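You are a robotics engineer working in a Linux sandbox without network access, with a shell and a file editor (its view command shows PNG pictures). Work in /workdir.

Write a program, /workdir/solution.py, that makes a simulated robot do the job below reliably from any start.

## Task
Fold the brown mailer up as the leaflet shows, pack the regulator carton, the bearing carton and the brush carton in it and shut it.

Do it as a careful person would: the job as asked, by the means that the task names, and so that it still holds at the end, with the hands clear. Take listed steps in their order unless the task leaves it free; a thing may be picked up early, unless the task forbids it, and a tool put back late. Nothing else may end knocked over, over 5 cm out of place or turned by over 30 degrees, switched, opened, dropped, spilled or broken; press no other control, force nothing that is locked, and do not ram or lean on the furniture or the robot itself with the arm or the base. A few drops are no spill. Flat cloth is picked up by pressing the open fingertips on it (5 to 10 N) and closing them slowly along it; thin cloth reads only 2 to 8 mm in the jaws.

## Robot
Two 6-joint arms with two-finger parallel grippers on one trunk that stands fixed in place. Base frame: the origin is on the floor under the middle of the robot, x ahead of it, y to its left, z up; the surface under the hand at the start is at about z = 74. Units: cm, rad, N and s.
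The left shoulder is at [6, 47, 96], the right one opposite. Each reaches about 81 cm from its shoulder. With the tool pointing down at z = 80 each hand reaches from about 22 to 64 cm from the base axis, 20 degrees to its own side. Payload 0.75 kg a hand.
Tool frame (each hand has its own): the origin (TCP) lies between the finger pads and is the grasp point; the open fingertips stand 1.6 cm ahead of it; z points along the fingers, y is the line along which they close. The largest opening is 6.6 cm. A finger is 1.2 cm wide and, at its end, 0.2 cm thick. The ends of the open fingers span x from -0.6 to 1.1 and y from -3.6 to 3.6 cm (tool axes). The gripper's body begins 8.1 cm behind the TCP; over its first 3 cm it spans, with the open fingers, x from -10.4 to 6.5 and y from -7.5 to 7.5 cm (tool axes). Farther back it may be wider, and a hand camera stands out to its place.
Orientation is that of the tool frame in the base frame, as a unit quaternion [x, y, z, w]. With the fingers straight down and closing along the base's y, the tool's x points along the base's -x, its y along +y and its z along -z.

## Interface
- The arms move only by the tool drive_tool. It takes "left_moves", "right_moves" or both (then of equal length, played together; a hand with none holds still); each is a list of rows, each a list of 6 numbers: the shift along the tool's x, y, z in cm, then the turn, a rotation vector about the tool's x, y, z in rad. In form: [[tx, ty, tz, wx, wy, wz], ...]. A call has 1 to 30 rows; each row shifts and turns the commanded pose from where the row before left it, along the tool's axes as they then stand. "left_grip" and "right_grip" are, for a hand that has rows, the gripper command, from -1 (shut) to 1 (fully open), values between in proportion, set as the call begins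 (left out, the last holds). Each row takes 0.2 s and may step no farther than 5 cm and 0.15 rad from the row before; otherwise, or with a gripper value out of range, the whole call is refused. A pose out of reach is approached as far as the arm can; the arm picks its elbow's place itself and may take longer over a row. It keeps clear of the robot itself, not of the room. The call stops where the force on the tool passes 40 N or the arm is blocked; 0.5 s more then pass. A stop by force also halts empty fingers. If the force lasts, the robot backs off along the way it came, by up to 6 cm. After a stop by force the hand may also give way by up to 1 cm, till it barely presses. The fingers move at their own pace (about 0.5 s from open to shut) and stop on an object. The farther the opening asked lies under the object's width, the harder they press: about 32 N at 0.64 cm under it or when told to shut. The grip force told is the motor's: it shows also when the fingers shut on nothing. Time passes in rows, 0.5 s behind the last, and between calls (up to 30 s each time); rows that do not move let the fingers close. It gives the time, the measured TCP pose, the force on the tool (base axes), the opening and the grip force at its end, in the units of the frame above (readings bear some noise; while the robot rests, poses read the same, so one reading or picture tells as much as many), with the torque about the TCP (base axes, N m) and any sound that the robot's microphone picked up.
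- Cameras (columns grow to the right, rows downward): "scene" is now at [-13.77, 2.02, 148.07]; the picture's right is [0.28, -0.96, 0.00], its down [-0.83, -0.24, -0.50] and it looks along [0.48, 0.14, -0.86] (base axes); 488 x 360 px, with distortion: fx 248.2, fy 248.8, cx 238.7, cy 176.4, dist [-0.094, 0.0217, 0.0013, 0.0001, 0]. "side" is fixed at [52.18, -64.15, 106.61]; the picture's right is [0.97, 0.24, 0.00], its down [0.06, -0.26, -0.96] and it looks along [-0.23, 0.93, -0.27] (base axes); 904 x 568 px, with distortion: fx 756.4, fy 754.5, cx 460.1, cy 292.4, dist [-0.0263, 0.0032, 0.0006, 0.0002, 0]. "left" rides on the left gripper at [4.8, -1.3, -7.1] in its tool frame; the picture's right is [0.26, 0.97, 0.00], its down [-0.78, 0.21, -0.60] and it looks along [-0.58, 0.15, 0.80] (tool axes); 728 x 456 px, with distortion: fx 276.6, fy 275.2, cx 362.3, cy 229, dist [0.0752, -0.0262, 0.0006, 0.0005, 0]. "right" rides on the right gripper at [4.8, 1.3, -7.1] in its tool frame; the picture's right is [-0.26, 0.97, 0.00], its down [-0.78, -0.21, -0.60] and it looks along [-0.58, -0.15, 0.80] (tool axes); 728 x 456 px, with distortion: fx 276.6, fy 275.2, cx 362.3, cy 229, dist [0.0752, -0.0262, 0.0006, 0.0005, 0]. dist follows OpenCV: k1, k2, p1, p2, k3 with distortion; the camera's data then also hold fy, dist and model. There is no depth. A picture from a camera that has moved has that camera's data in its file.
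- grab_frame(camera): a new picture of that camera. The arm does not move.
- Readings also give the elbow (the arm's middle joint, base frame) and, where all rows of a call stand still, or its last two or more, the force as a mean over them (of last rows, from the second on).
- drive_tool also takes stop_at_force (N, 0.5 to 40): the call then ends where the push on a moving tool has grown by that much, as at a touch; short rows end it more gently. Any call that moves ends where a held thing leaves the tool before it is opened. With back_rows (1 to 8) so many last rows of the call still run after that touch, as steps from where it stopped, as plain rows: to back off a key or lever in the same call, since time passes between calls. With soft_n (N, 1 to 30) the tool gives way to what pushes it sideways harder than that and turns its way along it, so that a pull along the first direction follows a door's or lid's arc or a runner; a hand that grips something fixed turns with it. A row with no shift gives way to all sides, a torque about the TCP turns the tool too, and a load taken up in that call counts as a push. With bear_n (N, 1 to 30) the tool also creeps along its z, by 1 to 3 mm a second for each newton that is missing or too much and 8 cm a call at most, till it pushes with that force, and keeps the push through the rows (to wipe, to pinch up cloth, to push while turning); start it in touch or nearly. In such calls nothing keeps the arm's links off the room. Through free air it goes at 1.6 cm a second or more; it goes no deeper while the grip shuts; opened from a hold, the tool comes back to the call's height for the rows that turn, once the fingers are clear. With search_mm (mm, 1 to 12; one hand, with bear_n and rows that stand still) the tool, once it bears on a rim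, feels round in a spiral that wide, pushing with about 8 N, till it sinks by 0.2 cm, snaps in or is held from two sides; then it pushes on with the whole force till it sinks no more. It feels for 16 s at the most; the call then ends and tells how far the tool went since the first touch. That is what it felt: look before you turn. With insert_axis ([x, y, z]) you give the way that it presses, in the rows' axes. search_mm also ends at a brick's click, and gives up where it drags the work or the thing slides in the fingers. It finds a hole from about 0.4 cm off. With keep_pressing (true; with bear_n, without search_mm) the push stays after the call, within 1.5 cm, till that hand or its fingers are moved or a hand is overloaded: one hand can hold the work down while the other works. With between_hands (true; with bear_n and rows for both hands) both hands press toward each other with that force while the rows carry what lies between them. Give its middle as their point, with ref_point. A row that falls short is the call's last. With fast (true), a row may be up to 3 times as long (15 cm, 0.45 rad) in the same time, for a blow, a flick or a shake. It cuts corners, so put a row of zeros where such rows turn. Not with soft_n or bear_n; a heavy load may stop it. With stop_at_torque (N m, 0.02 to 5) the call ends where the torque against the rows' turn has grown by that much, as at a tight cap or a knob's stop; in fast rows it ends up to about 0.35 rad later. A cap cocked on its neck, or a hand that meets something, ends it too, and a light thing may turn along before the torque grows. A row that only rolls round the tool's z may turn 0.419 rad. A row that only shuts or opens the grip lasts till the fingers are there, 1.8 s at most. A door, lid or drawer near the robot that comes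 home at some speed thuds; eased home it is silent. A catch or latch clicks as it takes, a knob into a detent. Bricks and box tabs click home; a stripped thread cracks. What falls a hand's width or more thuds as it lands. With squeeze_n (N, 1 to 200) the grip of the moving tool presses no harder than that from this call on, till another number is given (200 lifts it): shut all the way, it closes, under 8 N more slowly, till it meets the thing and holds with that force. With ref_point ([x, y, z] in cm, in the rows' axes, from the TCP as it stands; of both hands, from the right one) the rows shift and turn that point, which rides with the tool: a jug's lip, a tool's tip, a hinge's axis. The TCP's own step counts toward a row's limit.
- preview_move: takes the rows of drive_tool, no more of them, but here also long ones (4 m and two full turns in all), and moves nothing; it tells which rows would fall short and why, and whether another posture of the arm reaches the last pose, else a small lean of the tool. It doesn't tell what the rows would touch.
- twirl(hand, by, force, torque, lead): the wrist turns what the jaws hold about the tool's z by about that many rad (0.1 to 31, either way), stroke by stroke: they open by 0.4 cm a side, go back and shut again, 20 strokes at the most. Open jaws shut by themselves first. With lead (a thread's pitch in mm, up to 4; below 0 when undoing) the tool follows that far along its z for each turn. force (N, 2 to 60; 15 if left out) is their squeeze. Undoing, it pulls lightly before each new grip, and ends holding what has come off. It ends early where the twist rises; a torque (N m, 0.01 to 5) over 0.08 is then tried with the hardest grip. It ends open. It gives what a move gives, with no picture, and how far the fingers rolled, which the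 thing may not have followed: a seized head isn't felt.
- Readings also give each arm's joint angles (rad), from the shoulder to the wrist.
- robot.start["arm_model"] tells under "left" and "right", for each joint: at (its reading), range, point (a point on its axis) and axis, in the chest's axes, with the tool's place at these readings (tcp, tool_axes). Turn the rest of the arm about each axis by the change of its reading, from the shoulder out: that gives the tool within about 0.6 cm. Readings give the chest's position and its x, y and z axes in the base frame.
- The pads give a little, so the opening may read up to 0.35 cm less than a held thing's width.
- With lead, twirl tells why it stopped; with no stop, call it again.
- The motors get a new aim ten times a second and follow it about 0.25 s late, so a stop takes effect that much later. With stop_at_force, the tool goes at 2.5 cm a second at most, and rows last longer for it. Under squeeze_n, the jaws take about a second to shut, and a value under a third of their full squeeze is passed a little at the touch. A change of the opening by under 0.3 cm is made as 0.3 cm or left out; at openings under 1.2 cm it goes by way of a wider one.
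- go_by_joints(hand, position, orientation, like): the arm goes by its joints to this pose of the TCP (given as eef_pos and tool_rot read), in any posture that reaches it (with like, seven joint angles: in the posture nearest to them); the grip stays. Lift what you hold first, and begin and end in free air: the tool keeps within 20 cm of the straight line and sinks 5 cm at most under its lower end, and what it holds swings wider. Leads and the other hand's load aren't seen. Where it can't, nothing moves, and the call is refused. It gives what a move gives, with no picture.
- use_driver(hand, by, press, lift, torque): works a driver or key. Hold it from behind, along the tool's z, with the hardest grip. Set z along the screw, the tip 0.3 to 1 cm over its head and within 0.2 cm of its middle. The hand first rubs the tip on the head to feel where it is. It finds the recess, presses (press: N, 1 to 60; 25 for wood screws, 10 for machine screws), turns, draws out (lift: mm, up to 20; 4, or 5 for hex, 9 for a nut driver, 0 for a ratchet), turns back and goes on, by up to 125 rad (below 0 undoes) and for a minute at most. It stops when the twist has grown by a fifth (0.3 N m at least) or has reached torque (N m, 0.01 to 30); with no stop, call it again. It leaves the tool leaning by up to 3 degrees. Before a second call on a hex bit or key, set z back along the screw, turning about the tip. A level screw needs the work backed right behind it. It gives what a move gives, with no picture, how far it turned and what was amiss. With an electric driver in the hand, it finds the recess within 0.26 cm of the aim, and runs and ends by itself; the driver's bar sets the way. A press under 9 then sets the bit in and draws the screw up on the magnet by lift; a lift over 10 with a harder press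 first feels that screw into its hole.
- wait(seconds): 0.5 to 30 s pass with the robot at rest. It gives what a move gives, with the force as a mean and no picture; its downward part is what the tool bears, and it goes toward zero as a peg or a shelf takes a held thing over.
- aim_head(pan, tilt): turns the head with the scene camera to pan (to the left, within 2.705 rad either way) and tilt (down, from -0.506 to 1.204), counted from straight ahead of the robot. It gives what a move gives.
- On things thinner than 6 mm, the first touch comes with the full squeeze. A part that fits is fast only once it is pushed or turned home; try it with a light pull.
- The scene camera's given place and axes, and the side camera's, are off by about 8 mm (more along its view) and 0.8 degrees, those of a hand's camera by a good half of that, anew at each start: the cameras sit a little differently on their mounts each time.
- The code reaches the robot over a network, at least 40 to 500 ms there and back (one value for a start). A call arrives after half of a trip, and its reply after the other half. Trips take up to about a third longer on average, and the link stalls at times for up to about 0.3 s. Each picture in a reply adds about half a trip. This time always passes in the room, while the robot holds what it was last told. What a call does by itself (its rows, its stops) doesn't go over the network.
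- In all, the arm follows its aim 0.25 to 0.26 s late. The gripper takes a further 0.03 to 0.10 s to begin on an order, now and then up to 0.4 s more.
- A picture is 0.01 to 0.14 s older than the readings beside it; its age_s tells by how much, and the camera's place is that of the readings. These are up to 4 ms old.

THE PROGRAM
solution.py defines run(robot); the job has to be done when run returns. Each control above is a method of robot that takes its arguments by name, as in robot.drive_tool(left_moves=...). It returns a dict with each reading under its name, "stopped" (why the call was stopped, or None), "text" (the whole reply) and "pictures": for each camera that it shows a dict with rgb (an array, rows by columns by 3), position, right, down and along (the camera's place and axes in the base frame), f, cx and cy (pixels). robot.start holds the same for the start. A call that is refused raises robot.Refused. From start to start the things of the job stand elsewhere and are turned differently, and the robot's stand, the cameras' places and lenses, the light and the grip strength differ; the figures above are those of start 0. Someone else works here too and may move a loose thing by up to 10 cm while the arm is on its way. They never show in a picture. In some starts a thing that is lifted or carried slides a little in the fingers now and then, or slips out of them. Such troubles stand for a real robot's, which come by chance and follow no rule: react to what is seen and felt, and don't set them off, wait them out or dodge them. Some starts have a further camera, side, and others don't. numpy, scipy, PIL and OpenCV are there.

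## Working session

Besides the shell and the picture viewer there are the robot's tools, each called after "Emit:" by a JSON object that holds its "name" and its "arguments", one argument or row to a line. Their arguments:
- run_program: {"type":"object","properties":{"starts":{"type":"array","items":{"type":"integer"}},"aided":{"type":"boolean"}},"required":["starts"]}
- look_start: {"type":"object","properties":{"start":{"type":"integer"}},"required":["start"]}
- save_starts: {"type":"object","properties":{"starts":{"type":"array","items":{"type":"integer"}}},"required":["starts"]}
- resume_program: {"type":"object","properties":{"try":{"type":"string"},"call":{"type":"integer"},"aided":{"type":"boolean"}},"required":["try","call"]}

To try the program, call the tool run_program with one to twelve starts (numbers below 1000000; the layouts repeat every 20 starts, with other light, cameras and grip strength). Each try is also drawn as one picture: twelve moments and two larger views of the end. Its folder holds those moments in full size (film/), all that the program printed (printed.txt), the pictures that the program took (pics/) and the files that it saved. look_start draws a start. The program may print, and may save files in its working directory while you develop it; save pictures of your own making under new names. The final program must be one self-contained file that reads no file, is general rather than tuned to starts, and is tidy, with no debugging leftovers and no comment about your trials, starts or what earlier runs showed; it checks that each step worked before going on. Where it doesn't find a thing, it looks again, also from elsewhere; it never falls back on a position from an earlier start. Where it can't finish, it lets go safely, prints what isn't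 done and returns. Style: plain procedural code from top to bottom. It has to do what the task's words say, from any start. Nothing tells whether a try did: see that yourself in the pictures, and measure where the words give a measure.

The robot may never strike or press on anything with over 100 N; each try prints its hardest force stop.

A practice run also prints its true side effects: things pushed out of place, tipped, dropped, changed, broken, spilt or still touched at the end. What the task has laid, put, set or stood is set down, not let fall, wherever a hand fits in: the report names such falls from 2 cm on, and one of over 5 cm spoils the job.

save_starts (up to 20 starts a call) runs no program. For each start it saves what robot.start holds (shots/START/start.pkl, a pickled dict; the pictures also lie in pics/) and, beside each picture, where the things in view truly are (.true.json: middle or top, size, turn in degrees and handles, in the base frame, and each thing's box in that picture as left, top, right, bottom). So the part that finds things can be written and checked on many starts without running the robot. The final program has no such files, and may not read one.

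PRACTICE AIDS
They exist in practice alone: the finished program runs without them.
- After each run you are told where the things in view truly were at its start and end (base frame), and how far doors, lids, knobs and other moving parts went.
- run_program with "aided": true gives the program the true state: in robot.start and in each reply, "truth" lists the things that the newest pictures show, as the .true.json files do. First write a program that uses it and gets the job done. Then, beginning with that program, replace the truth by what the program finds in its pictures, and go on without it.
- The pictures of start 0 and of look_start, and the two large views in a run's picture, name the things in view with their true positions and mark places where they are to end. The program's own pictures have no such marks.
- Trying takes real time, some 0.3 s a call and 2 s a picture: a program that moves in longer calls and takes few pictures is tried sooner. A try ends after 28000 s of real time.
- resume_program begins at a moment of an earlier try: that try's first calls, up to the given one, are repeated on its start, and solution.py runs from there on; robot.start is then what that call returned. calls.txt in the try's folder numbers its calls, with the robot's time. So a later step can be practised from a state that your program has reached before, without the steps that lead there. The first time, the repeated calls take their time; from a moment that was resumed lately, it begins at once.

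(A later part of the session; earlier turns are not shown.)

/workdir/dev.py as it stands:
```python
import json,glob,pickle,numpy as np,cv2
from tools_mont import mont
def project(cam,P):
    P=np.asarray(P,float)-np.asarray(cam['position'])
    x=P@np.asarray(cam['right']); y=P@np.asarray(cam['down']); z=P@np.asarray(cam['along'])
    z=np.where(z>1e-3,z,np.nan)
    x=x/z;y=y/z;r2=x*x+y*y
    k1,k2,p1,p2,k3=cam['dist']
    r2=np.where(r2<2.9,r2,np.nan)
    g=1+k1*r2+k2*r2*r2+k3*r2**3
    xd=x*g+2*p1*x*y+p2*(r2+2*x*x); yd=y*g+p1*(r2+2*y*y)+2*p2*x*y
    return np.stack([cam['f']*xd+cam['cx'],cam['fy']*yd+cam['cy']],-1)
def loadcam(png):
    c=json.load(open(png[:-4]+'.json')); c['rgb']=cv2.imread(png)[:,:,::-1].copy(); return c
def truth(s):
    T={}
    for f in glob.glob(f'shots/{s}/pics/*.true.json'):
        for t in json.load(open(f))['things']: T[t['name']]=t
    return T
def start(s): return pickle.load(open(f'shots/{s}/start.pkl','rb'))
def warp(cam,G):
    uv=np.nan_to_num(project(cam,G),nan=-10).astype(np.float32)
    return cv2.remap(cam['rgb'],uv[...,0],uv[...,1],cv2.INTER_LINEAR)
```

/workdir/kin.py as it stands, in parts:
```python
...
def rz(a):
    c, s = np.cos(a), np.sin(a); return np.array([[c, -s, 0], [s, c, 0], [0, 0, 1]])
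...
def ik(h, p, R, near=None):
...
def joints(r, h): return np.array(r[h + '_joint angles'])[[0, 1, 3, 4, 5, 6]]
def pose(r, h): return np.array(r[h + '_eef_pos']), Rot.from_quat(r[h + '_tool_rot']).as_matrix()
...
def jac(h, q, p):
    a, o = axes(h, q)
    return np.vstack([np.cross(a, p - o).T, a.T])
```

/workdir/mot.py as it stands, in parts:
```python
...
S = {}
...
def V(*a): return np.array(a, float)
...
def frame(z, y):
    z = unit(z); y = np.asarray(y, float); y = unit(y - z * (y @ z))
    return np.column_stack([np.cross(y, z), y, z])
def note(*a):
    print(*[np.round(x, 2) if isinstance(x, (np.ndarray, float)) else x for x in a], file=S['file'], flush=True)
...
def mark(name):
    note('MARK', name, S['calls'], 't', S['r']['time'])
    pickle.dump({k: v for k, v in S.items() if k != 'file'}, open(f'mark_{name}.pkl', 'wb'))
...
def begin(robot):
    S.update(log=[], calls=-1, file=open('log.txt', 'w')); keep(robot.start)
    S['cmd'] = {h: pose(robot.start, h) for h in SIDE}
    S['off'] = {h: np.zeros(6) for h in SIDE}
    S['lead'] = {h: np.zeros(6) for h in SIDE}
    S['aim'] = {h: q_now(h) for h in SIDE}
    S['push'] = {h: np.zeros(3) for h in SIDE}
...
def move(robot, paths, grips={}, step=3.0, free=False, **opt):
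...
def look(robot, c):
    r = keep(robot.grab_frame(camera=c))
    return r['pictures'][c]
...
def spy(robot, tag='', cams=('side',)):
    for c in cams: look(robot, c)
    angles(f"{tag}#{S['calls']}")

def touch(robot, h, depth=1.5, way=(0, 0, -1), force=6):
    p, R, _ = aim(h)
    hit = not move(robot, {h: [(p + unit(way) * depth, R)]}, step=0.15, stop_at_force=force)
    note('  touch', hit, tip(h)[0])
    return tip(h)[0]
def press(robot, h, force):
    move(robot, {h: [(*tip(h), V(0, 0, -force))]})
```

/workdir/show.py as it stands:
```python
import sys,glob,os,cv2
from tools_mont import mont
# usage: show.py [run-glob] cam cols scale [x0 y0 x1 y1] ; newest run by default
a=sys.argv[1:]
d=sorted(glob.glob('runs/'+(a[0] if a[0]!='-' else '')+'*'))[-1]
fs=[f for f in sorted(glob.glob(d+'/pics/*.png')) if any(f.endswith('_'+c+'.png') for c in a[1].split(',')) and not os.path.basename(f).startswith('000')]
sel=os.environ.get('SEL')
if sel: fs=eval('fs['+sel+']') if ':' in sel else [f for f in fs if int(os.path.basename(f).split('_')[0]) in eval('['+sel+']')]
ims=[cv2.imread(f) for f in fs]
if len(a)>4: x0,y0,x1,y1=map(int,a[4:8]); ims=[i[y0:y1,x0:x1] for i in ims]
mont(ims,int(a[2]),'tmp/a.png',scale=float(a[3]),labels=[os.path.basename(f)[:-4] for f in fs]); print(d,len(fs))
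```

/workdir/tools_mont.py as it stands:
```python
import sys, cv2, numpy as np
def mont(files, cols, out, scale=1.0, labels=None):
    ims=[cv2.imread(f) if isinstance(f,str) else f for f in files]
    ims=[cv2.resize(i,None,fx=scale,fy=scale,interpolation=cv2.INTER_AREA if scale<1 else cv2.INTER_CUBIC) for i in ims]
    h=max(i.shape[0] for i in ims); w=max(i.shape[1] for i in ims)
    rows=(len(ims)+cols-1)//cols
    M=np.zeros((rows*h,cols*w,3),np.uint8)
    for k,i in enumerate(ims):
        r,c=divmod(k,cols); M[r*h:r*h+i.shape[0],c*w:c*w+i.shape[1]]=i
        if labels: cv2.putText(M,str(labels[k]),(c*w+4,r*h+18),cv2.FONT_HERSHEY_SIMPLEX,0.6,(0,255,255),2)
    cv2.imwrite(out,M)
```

```bash
cd /workdir; cut -c1-150 $(ls -d runs/* | tail -1)/log.txt; python3 show.py - right,side 3 0.7
```

```text
1 left aim [35. 12. 92.] err [ 0.07  0.1  -0.26] F [3.6, -4.1, 0.0] w 0.0
1 right aim [ 35. -25.  90.] err [ 0.17 -0.17 -0.15] F [0.2, 0.8, 2.0] w 0.0
2 left aim [35.64  4.3  78.  ] err [-0.12 -0.26  0.3 ] F [-0.1, -0.3, 1.1] w 0.0
3 left aim [35.64  4.3  75.2 ] err [ 0.02  0.01 -0.01] F [-2.2, 2.0, 2.5] w 0.0
4 left aim [35.64  4.3  73.7 ] err [ 0.28 -0.22  0.81] F [-0.5, 0.0, 3.4] w 0.0 stopped in row 10 (left hand): the force on the tool changed by as muc
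  touch True [35.92  4.07 74.51]
5 left aim [35.92  4.07 74.51] err [-0.03  0.07 -0.01] F [3.9, -7.6, 12.9] w 0.0
7 right aim [ 34.38 -22.87  77.7 ] err [0.31 0.   0.24] F [1.1, -0.3, 1.6] w 0.0
8 right aim [ 34.38 -22.87  74.9 ] err [0.25 0.01 0.16] F [-1.4, 0.0, 2.1] w 0.0
9 right aim [ 34.38 -22.87  73.4 ] err [0.23 0.1  0.49] F [-1.9, -2.2, 5.9] w 0.0 stopped in row 10 (right hand): the force on the tool changed by as 
  touch True [ 34.61 -22.78  73.89]
10 right aim [ 34.43 -21.88  73.94] err [0.32 0.61 0.15] F [-1.1, -8.9, 3.1] w 0.0
  ANG  [35.6, 1.8, 74.1] -93.0 0 {'riw': 0, 'rwt': 0, 'low': 0, 'bw': 0, 'fw': 0, 'row': 0, 'lbe': 0, 'lfe': 0, 'lwt': 0, 'rbe': 0, 'rfe': 0}
11 right aim [ 34.43 -21.89  74.32] err [-0.66  1.86  0.28] F [1.5, 0.3, -2.4] w 0.0
  ANG  [35.6, 1.9, 74.1] -93.0 0 {'riw': 0, 'rwt': 0, 'low': 0, 'bw': 0, 'fw': 0, 'row': 0, 'lbe': 0, 'lfe': 0, 'lwt': 0, 'rfe': 0, 'rbe': 0}
12 right aim [ 34.43 -21.88  74.69] err [-0.52  1.94  0.38] F [0.8, 1.2, -2.6] w 0.0
  ANG  [35.6, 1.9, 74.1] -93.0 0 {'riw': 0, 'rwt': 0, 'low': 0, 'bw': 0, 'fw': 0, 'row': 0, 'lbe': 0, 'lfe': 0, 'lwt': 0, 'rfe': 0, 'rbe': 0}
13 right aim [ 34.43 -21.82  75.44] err [-0.58  1.9   0.29] F [1.2, 1.3, -2.5] w 0.0
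  ANG  [35.6, 1.9, 74.1] -93.0 0 {'riw': 0, 'rwt': 0, 'low': 0, 'bw': 0, 'fw': 0, 'row': 0, 'lbe': 0, 'lfe': 0, 'lwt': 0, 'rfe': 0, 'rbe': 0}
14 right aim [ 34.44 -21.68  76.44] err [-0.64  1.8   0.26] F [0.3, 0.3, -3.1] w 0.0
  ANG  [35.6, 1.9, 74.1] -93.0 0 {'riw': 0, 'rwt': 0, 'low': 0, 'bw': 0, 'fw': 0, 'row': 0, 'lbe': 0, 'lfe': 0, 'lwt': 0, 'rfe': 0, 'rbe': 0}
  ANG 10#15 [35.6, 1.9, 74.1] -93.0 0 {'riw': 0, 'rwt': 0, 'low': 0, 'bw': 0, 'fw': 0, 'row': 0, 'lbe': 0, 'lfe': 0, 'lwt': 0, 'rfe': 0, 'rbe': 0}
16 right aim [ 34.38 -22.87  77.7 ] err [-0.17  0.06 -0.14] F [0.6, 0.4, 0.4] w 0.0
17 right aim [ 34.38 -22.87  74.9 ] err [0.3  0.01 0.15] F [-2.5, -1.0, 1.9] w 0.0
18 right aim [ 34.38 -22.87  73.4 ] err [0.25 0.03 0.55] F [-2.5, -2.6, 5.3] w 0.0 stopped in row 9 (right hand): the force on the tool changed by as 
  touch True [ 34.63 -22.85  73.95]
19 right aim [ 34.43 -21.88  74.  ] err [-0.22  1.55  0.5 ] F [-1.9, -1.1, 1.7] w 0.0
  ANG  [35.6, 1.9, 74.2] -93.0 0 {'riw': 0, 'rwt': 0, 'low': 0, 'bw': 0, 'fw': 0, 'row': 0, 'lbe': 0, 'lfe': 0, 'lwt': 0, 'rfe': 0, 'rbe': 0}
20 right aim [ 34.43 -21.89  74.38] err [-0.32  1.59  0.3 ] F [2.4, 0.4, -2.5] w 0.0
  ANG  [35.6, 1.9, 74.2] -93.0 0 {'riw': 0, 'rwt': 0, 'low': 0, 'bw': 0, 'fw': 0, 'row': 0, 'lbe': 0, 'lfe': 0, 'lwt': 0, 'rfe': 0, 'rbe': 0}
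21 right aim [ 34.43 -21.88  74.75] err [-0.78  1.61  0.22] F [3.1, 0.7, -2.7] w 0.0
  ANG  [35.6, 1.9, 74.2] -93.0 0 {'riw': 0, 'rwt': 0, 'low': 0, 'bw': 0, 'fw': 0, 'row': 0, 'lbe': 0, 'lfe': 0, 'lwt': 0, 'rfe': 0, 'rbe': 0}
22 right aim [ 34.43 -21.82  75.5 ] err [-0.76  1.64  0.25] F [1.9, 0.7, -4.1] w 0.0
  ANG  [35.6, 1.9, 74.2] -93.0 0 {'riw': 0, 'rwt': 0, 'low': 0, 'bw': 0, 'fw': 0, 'row': 0, 'lbe': 0, 'lfe': 0, 'lwt': 0, 'rfe': 0, 'rbe': 0}
23 right aim [ 34.44 -21.68  76.5 ] err [-1.17  1.51  0.05] F [1.2, -0.7, -3.4] w 0.0
  ANG  [35.6, 1.9, 74.2] -93.0 0 {'riw': 0, 'rwt': 0, 'low': 0, 'bw': 0, 'fw': 0, 'row': 0, 'lbe': 0, 'lfe': 0, 'lwt': 0, 'rfe': 0, 'rbe': 0}
  ANG 10#24 [35.6, 1.9, 74.2] -93.0 0 {'riw': 0, 'rwt': 0, 'low': 0, 'bw': 0, 'fw': 0, 'row': 0, 'lbe': 0, 'lfe': 0, 'lwt': 0, 'rfe': 0, 'rbe': 0}
25 right aim [ 34.38 -22.87  77.7 ] err [ 0.02 -0.07  0.02] F [-1.5, -2.8, 1.3] w 0.0
26 right aim [ 34.38 -22.87  74.9 ] err [-0.08 -0.11  0.25] F [1.6, 0.0, 2.0] w 0.0
27 right aim [ 34.38 -22.87  73.4 ] err [-0.26 -0.01  0.39] F [-0.2, 0.2, 3.0] w 0.0 stopped in row 7 (right hand): the force on the tool changed by a
  touch True [ 34.12 -22.89  73.79]
28 right aim [ 34.43 -21.88  73.84] err [-0.53  1.47  0.16] F [-2.9, -4.7, 0.7] w 0.0
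  ANG  [35.7, 2.7, 74.1] -94.0 0 {'riw': 0, 'rwt': 0, 'bw': 0, 'fw': 0, 'low': 0, 'row': 0, 'lbe': 0, 'lfe': 0, 'lwt': 0, 'rfe': 0, 'rbe': 0}
29 right aim [ 34.43 -21.89  74.22] err [-0.54  1.9   0.1 ] F [-0.1, 0.6, -3.3] w 0.0
  ANG  [35.7, 3.1, 74.2] -94.0 0 {'riw': 0, 'rwt': 0, 'bw': 0, 'fw': 0, 'low': 0, 'row': 0, 'lbe': 0, 'lfe': 0, 'lwt': 0, 'rfe': 0, 'rbe': 0}
30 right aim [ 34.43 -21.88  74.59] err [-0.61  2.26  0.28] F [0.9, -0.1, -4.2] w 0.0
  ANG  [35.7, 3.1, 74.2] -94.0 0 {'riw': 0, 'rwt': 0, 'bw': 0, 'fw': 0, 'low': 0, 'row': 0, 'lbe': 0, 'lfe': 0, 'lwt': 0, 'rfe': 0, 'rbe': 0}
31 right aim [ 34.43 -21.82  75.34] err [-0.73  2.24  0.12] F [0.2, -0.7, -3.2] w 0.0
  ANG  [35.7, 3.1, 74.2] -94.0 0 {'riw': 0, 'rwt': 0, 'bw': 0, 'fw': 0, 'low': 0, 'row': 0, 'lbe': 0, 'lfe': 0, 'lwt': 0, 'rfe': 0, 'rbe': 0}
32 right aim [ 34.44 -21.68  76.34] err [-0.73  2.14  0.11] F [0.1, -1.2, -2.6] w 0.0
  ANG  [35.7, 3.1, 74.2] -94.0 0 {'riw': 0, 'rwt': 0, 'bw': 0, 'fw': 0, 'low': 0, 'row': 0, 'lbe': 0, 'lfe': 0, 'lwt': 0, 'rfe': 0, 'rbe': 0}
  ANG 10#33 [35.7, 3.1, 74.2] -94.0 0 {'riw': 0, 'rwt': 0, 'bw': 0, 'fw': 0, 'low': 0, 'row': 0, 'lbe': 0, 'lfe': 0, 'lwt': 0, 'rfe': 0, 'rbe': 0}
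34 right aim [ 34.38 -22.87  77.7 ] err [-0.09  0.06 -0.24] F [1.6, 2.0, -3.6] w 0.0
35 right aim [ 34.38 -22.87  74.9 ] err [0.23 0.16 0.07] F [0.0, 0.5, 1.3] w 0.0
36 right aim [ 34.38 -22.87  73.4 ] err [ 0.16 -0.01  0.51] F [-1.4, -0.5, 2.6] w 0.0 stopped in row 9 (right hand): the force on the tool changed by 
  touch True [ 34.54 -22.88  73.91]
37 right aim [ 34.43 -21.88  73.96] err [-0.83  3.11  0.77] F [-2.4, -1.8, 2.1] w 0.0
  ANG  [35.7, 3.1, 74.2] -94.0 0 {'riw': 0, 'rwt': 0, 'bw': 0, 'fw': 0, 'low': 0, 'row': 0, 'lbe': 0, 'lfe': 0, 'lwt': 0, 'rfe': 0, 'rbe': 0}
38 right aim [ 34.43 -21.89  74.34] err [-1.07  3.25  0.76] F [1.3, 1.1, -3.7] w 0.0
  ANG  [35.7, 3.1, 74.2] -94.0 0 {'riw': 0, 'rwt': 0, 'bw': 0, 'fw': 0, 'low': 0, 'row': 0, 'lbe': 0, 'lfe': 0, 'lwt': 0, 'rfe': 0, 'rbe': 0}
39 right aim [ 34.43 -21.88  74.72] err [-1.06  3.25  0.91] F [1.8, 2.2, -3.3] w 0.0
  ANG  [35.7, 3.1, 74.2] -94.0 0 {'riw': 0, 'rwt': 0, 'bw': 0, 'fw': 0, 'low': 0, 'row': 0, 'lbe': 0, 'lfe': 0, 'lwt': 0, 'rfe': 0, 'rbe': 0}
40 right aim [ 34.43 -21.82  75.47] err [-1.18  3.14  0.86] F [2.5, 2.4, -3.7] w 0.0
  ANG  [35.7, 3.1, 74.1] -94.0 0 {'riw': 0, 'rwt': 0, 'bw': 0, 'fw': 0, 'low': 0, 'row': 0, 'lbe': 0, 'lfe': 0, 'lwt': 0, 'rfe': 0, 'rbe': 0}
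41 right aim [ 34.44 -21.68  76.46] err [-1.2   3.09  0.72] F [1.0, 1.8, -2.8] w 0.0
  ANG  [35.7, 3.1, 74.1] -94.0 0 {'riw': 0, 'rwt': 0, 'bw': 0, 'fw': 0, 'low': 0, 'row': 0, 'lbe': 0, 'lfe': 0, 'lwt': 0, 'rfe': 0, 'rbe': 0}
  ANG 10#42 [35.7, 3.1, 74.1] -94.0 0 {'riw': 0, 'rwt': 0, 'bw': 0, 'fw': 0, 'low': 0, 'row': 0, 'lbe': 0, 'lfe': 0, 'lwt': 0, 'rfe': 0, 'rbe': 0}
MARK b 42 t 50.9
runs/008_start10 4
```

```bash
cd /workdir; cat > solution.py <<'E'
import sys; sys.path.insert(0,'/workdir')
from mot import *
def run(robot):
    begin(robot)
    S['off']={'left':np.radians([0.3,-0.3,0.3,-0.4,-0.9,-0.6]),'right':np.radians([-1.5,0.7,-1,2.1,2.6,0.7])}
    B=rz(np.radians(-92.65)); C=V(35.5,1.3,74.0)
    W=lambda p,z,y,f=(0,0,0):(C+B@V(*p),B@frame(z,y),B@V(*f))
    D=frame((0,0,-1),(0,1,0))
    move(robot,{'left':[(V(35,12,92),D)],'right':[(V(35,-25,90),D)]},{'left':-1,'right':0},free=True)
    w=S['r']['right_grip_width']
    hold=lambda z,u=0,v=0:W((-3+u,v,z),(0.6,0,-1),(-1,0,0))
    for z in (4,1.2):
        move(robot,{'left':[hold(z)]},free=True)
    touch(robot,'left'); press(robot,'left',20)
    look(robot,'scene')
    def T(n): return {t['name']:t for t in S['truth']}['brown mailer'+n]
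    for t,F in ((0.5,5),(0.85,5),(0.2,5),(0.5,9)):
        C[:2]=T('')['centre'][:2]
        def push(u,z,f=(0,0,0)):
            p,R,f=W((u,0,z),(-t,0,-1),(-1,0,0),f); return p+R[:,1]*w/2,R,f
        for z in (4,1.0):
            move(robot,{'right':[push(23.9,z-0.3)]},free=True)
        z0=touch(robot,'right')[2]-push(23.9,0)[0][2]
        move(robot,{'right':[push(23.9,z0),push(23.2,z0),push(23.2,z0,(-F,0,-2))]},step=0.4)
        spy(robot,'0',('right',))
        arc=lambda a,r=14.4,F=F:push(8.82+r*np.cos(np.radians(a)),z0+r*np.sin(np.radians(a)),(-F*np.cos(np.radians(a)),0,-F*np.sin(np.radians(a))))
        for a in (0.5,1,2,5):
            move(robot,{'right':[arc(a)]},step=0.3); note(T('')['centre'],T(' right inner wall')['centre'])
        spy(robot,'10',('right',))
        if T(' right inner wall')['centre'][2]>74.6: break
    mark('b')
E
```

```text
(no output)
```

Emit:
{"name": "run_program", "arguments": {
  "starts": [10],
  "aided": true
}}

```text
start 10: the program ran to its end; ended at 26 s after 26 calls; force stops 0; side effects: mailer is still touched; mailer right inner is still touched; picture: runs/009_start10/film.png
truly, at the start (base frame, cm): brown mailer middle [35.5, 1.3, 74.1], turned -93.0 degrees; regulator carton middle [36.8, -30.8, 75.0], turned 1.0 degrees; brown mailer inside top [35.9, 1.3, 74.3], turned -93.0 degrees; bearing carton middle [62.8, -21.8, 74.8], turned 87.0 degrees; brush carton middle [48.1, -28.0, 74.8], turned 67.0 degrees; brown mailer front wall middle [26.4, 1.7, 74.1], turned to -0.0 degrees (shut 90.0, open 0.0); brown mailer back wall middle [44.6, 0.9, 74.1], turned to -0.0 degrees (shut 90.0, open 0.0); brown mailer right outer wall middle [34.9, -10.9, 74.1], turned to -0.0 degrees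 (shut 90.0, open 0.0); brown mailer left outer wall middle [36.0, 13.6, 74.1], turned to -0.0 degrees (shut 90.0, open 0.0); large heat sink middle [39.2, -43.3, 75.4], turned -84.0 degrees; brown mailer right front ear middle [26.0, -9.3, 74.1], turned to -0.0 degrees (shut 90.0, open 0.0); brown mailer right back ear middle [43.9, -10.1, 74.1], turned to 0.0 degrees (shut 90.0, open 0.0); brown mailer left front ear middle [27.0, 12.7, 74.1], turned to -0.0 degrees (shut 90.0, open 0.0); lead frame middle [49.9, -44.6, 74.4], turned -98.0 degrees; brown mailer left back ear middle [44.9, 11.9, 74.1], turned to 0.0 degrees (shut 90.0, open 0.0); brown mailer right wall top middle [34.8, -14.7, 74.1], turned to 0.0 degrees (shut 90.0, open 0.0)
truly, at the end (base frame, cm): brown mailer middle [35.5, 2.0, 74.2], turned -93.0 degrees; regulator carton middle [36.8, -30.8, 75.0], turned 1.0 degrees; brown mailer inside top [35.9, 2.0, 74.3], turned -93.0 degrees; bearing carton middle [62.8, -21.8, 74.8], turned 87.0 degrees; brush carton middle [48.1, -28.0, 74.8], turned 67.0 degrees; brown mailer right inner wall middle [34.5, -17.7, 75.3], turned to 1.8 degrees (shut 90.0, open 0.0); brown mailer right wall top middle [34.7, -14.0, 74.8], turned to 2.2 degrees (shut 90.0, open 0.0); brown mailer left outer wall middle [36.2, 14.3, 74.1], turned to 0.0 degrees (shut 90.0, open 0.0); brown mailer back wall middle [44.6, 1.5, 74.2], turned to -0.0 degrees (shut 90.0, open 0.0); brown mailer front wall middle [26.5, 2.5, 74.2], turned to 0.0 degrees (shut 90.0, open 0.0); brown mailer right outer wall middle [34.9, -10.3, 74.4], turned to 4.7 degrees (shut 90.0, open 0.0); brown mailer left back ear middle [45.1, 12.5, 74.2], turned to 0.0 degrees (shut 90.0, open 0.0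); brown mailer left front ear middle [27.2, 13.5, 74.2], turned to 0.0 degrees (shut 90.0, open 0.0); brown mailer left wall top middle [36.4, 18.1, 74.2], turned to 0.0 degrees (shut 90.0, open 0.0); brown mailer right front ear middle [26.0, -8.5, 74.2], turned to 0.0 degrees (shut 90.0, open 0.0); brown mailer right back ear middle [43.9, -9.5, 74.2], turned to 0.0 degrees (shut 90.0, open 0.0)
truly, parts that move: brown mailer front wall turns from 90 (shut) to 0 (open) degrees: -0 at the start, -0 to -0 on the way, 0 at the end; brown mailer back wall turns from 90 (shut) to 0 (open) degrees: -0 at the start, -0 to -0 on the way, -0 at the end; brown mailer right outer wall turns from 90 (shut) to 0 (open) degrees: -0 at the start, -0 to 4.7 on the way, 4.7 at the end; brown mailer left outer wall turns from 90 (shut) to 0 (open) degrees: -0 at the start, -0 to -0 on the way, 0 at the end; brown mailer right front ear turns from 90 (shut) to 0 (open) degrees: -0 at the start, -0 to -0 on the way, 0 at the end; brown mailer right back ear turns from 90 (shut) to 0 (open) degrees: 0 at the start, 0 to 0 on the way, 0 at the end; brown mailer left front ear turns from 90 (shut) to 0 (open) degrees: -0 at the start, -0 to -0 on the way, 0 at the end; brown mailer left back ear turns from 90 (shut) to 0 (open) degrees: 0 at the start, 0 to 0 on the way, 0 at the end
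```

```bash
cd /workdir; cut -c1-110 $(ls -d runs/* | tail -1)/log.txt; python3 show.py - right,side 4 1 200 50 620 330
```

```text
1 left aim [35. 12. 92.] err [ 0.1   0.09 -0.29] F [3.7, -4.1, -0.1] w 0.0
1 right aim [ 35. -25.  90.] err [ 0.16 -0.11 -0.19] F [0.2, 0.8, 1.8] w 3.3
2 left aim [35.64  4.3  78.  ] err [-0.06 -0.18  0.3 ] F [0.0, -0.1, 1.2] w 0.0
3 left aim [35.64  4.3  75.2 ] err [ 0.08 -0.08  0.08] F [-0.6, 1.1, 1.1] w 0.0
4 left aim [35.64  4.3  73.7 ] err [ 0.36 -0.34  0.81] F [1.1, -0.8, 2.3] w 0.0 stopped in row 10 (left hand):
  touch True [36.    3.96 74.51]
5 left aim [36.    3.96 74.51] err [-0.07  0.09 -0.03] F [5.3, -10.7, 16.8] w 0.0
7 right aim [ 34.46 -21.1   78.44] err [ 0.23 -0.03  0.19] F [1.1, -0.3, 1.6] w 3.3
8 right aim [ 34.46 -21.1   75.44] err [ 0.04 -0.11  0.08] F [-1.2, 0.1, 2.1] w 3.3
9 right aim [ 34.46 -21.1   73.94] err [ 0.11 -0.11  0.72] F [-0.9, -1.2, 4.5] w 3.27 stopped in row 8 (right 
  touch True [ 34.57 -21.21  74.66]
10 right aim [ 34.5  -20.4   74.66] err [0.28 0.43 0.07] F [-1.3, -5.6, 2.4] w 3.38
  ANG 0#11 [35.5, 1.4, 74.2] -93.0 0 {'riw': 0, 'rwt': 0, 'low': 0, 'bw': 0, 'fw': 0, 'row': 0, 'lbe': 0, 'lfe
12 right aim [ 34.49 -20.42  74.78] err [0.23 0.7  0.05] F [1.1, -5.1, -1.0] w 3.4
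[35.5, 1.7, 74.1] [34.5, -18.1, 74.2]
13 right aim [ 34.49 -20.42  74.91] err [0.11 0.77 0.14] F [1.0, -4.4, -2.4] w 3.38
[35.5, 1.7, 74.1] [34.5, -18.0, 74.3]
14 right aim [ 34.5  -20.41  75.16] err [0.13 0.84 0.13] F [1.7, -2.6, -3.3] w 3.38
[35.5, 1.8, 74.1] [34.5, -18.0, 74.5]
15 right aim [ 34.5  -20.37  75.91] err [-0.19  1.37  0.35] F [1.5, -0.1, -2.9] w 3.3
[35.5, 1.9, 74.1] [34.5, -17.9, 74.3]
  ANG 10#16 [35.5, 1.9, 74.1] -93.0 0 {'riw': 1, 'rwt': 1, 'low': 0, 'bw': 0, 'fw': 0, 'row': 0, 'lbe': 0, 'lf
17 right aim [ 34.45 -20.72  78.77] err [ 0.    0.06 -0.05] F [3.6, 1.4, -2.4] w 3.3
18 right aim [ 34.45 -20.72  75.77] err [0.29 0.23 0.32] F [-0.8, -1.4, 1.0] w 3.3
19 right aim [ 34.45 -20.72  74.27] err [0.29 0.02 0.79] F [-0.4, -0.3, 3.8] w 3.24 stopped in row 7 (right ha
  touch True [ 34.74 -20.7   75.05]
20 right aim [ 34.49 -20.02  75.05] err [-0.04  0.49  0.21] F [-0.9, -1.9, 1.8] w 3.31
  ANG 0#21 [35.5, 2.0, 74.1] -93.0 0 {'riw': 1, 'rwt': 1, 'low': 0, 'bw': 0, 'fw': 0, 'row': 1, 'lbe': 0, 'lfe
22 right aim [ 34.48 -20.04  75.18] err [-0.05  0.65  0.15] F [2.0, 0.6, -3.1] w 3.31
[35.5, 2.0, 74.1] [34.5, -17.8, 74.6]
23 right aim [ 34.48 -20.04  75.31] err [0.01 0.7  0.18] F [1.9, 0.1, -4.0] w 3.31
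[35.6, 2.0, 74.1] [34.5, -17.8, 74.8]
24 right aim [ 34.48 -20.03  75.56] err [-0.01  0.74  0.25] F [3.0, 0.3, -3.7] w 3.31
[35.6, 2.0, 74.1] [34.5, -17.8, 75.0]
25 right aim [ 34.49 -19.98  76.31] err [-0.41  0.71  0.01] F [3.3, 0.8, -4.3] w 3.31
[35.5, 2.0, 74.2] [34.5, -17.7, 75.3]
  ANG 10#26 [35.5, 2.0, 74.2] -93.0 0 {'riw': 2, 'rwt': 2, 'low': 0, 'bw': 0, 'fw': 0, 'row': 5, 'lbe': 0, 'lf
MARK b 26 t 26.1
runs/009_start10 4
```

View /workdir/tmp/a.png

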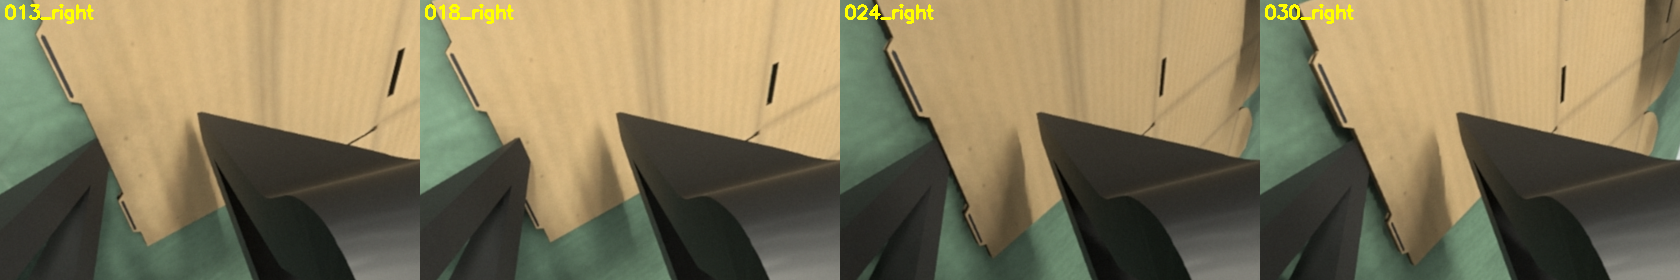

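```bash
cd /workdir; python3 - <<E
from dev import *
from kin import *
np.set_printoptions(linewidth=200,suppress=True)
for d,idx in (('007_start10/mark_b',[3,4,5,8]),('008_start10/mark_b',[3,4,5,8]),('009_start10/mark_b',[3,4,5,8,9,12,18])):
  L=pickle.load(open(f'runs/{d}.pkl','rb'))['log']; h='left'
  for i in idx:
        cmd,r=L[i]
        q=joints(r,h); qc=ik(h,*cmd[h],q)
        print(h[0],i+1,((qc-q)*1000).round(),(-jac(h,q,pose(r,h)[0]).T@np.r_[np.array(r[h+'_contact_force'])/100,r[h+'_moment']]).round(2),r[h+'_contact_force'],r[h+'_moment'])
p,R=pose(r,h)
print(jac(h,q,p+1.6*R[:,2])[:3].T@[0,0,-0.2], jac(h,q,p)[:3].round(1))
E
```

```text
l 4 [  1.  23.  -4.  16. -16. -28.] [-0.17  2.14  1.5  -0.31  0.04  0.01] [0.6, -1.2, 3.7] [-0.06, 0.07, -0.06]
l 5 [ -7.  25.  20. -10.   4.  -9.] [-0.78  7.23  6.1  -1.4   0.78 -0.15] [3.3, -7.6, 11.0] [-0.21, 0.14, 0.1]
l 6 [ -7.  25.  20. -10.   4.  -2.] [-0.36 -0.19 -0.1  -0.01 -0.14  0.01] [-0.4, -0.5, -0.3] [0.03, 0.05, -0.04]
l 9 [ -7.  25.  20. -12.   6.  -0.] [-0.19  0.44  0.43 -0.06  0.03  0.03] [0.2, -0.8, 0.6] [0.02, 0.0, -0.04]
l 4 [  1.  20.   3.  25. -20. -41.] [-0.15  1.68  0.8  -0.26 -0.1  -0.07] [-0.5, 0.0, 3.4] [-0.05, 0.03, 0.06]
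l 5 [ -5.  29.  21. -35.   6.  -3.] [-0.55  8.36  6.83 -1.49  0.93 -0.11] [3.9, -7.6, 12.9] [-0.26, 0.09, 0.08]
l 6 [ -5.  29.  21. -33.   6.  -3.] [-0.81  8.1   6.38 -1.44  0.79 -0.13] [2.8, -7.1, 12.8] [-0.22, 0.02, 0.14]
l 9 [ -2.  29.  21. -40.   6.   6.] [ 0.71  2.98  0.68 -0.11 -0.32 -0.03] [-0.7, 3.5, 7.2] [-0.01, 0.14, -0.05]
l 4 [ -1.  21.  -1.   8.  -9. -21.] [ 0.3   1.48  1.18 -0.3   0.23 -0.09] [1.1, -0.8, 2.3] [-0.08, 0.04, 0.08]
l 5 [ -7.  40.  29. -40.   6.  -6.] [-0.84 10.94  9.11 -1.98  1.25 -0.21] [5.3, -10.7, 16.8] [-0.24, 0.19, 0.13]
l 6 [ -7.  40.  27. -38.   8.  -6.] [ 0.03 10.51  9.1  -1.86  1.56 -0.2 ] [7.0, -10.1, 15.6] [-0.29, 0.19, 0.11]
l 9 [ -7.  42.  27. -50.   8.   7.] [ 0.1   1.65  0.73 -0.15 -0.08 -0.03] [-0.1, 0.5, 3.5] [0.01, 0.07, -0.01]
l 10 [ -5.  42.  27. -47.   8.   0.] [ 0.47  2.06  1.03 -0.15  0.06 -0.01] [0.6, 0.8, 4.2] [0.01, 0.06, -0.02]
l 13 [ -5.  42.  27. -43.   8.   0.] [-0.06  0.81  0.63 -0.13  0.03 -0.02] [0.4, -0.7, 1.4] [0.02, 0.07, -0.02]
l 19 [ -7.  42.  27. -41.   8.  -2.] [ 0.82  0.21  0.4  -0.01  0.35 -0.05] [1.7, 0.2, 0.0] [-0.01, 0.01, 0.05]
[ 0.         10.33681784  5.5690045  -1.05510358  0.1197243   0.00099151] [[-42.  -13.9 -27.1  -0.9 -19.9  -0.1]
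 [-30.   14.6  28.5  -8.2   1.7   0. ]
 [ -0.  -51.1 -27.3   4.9  -0.6  -0. ]]
```

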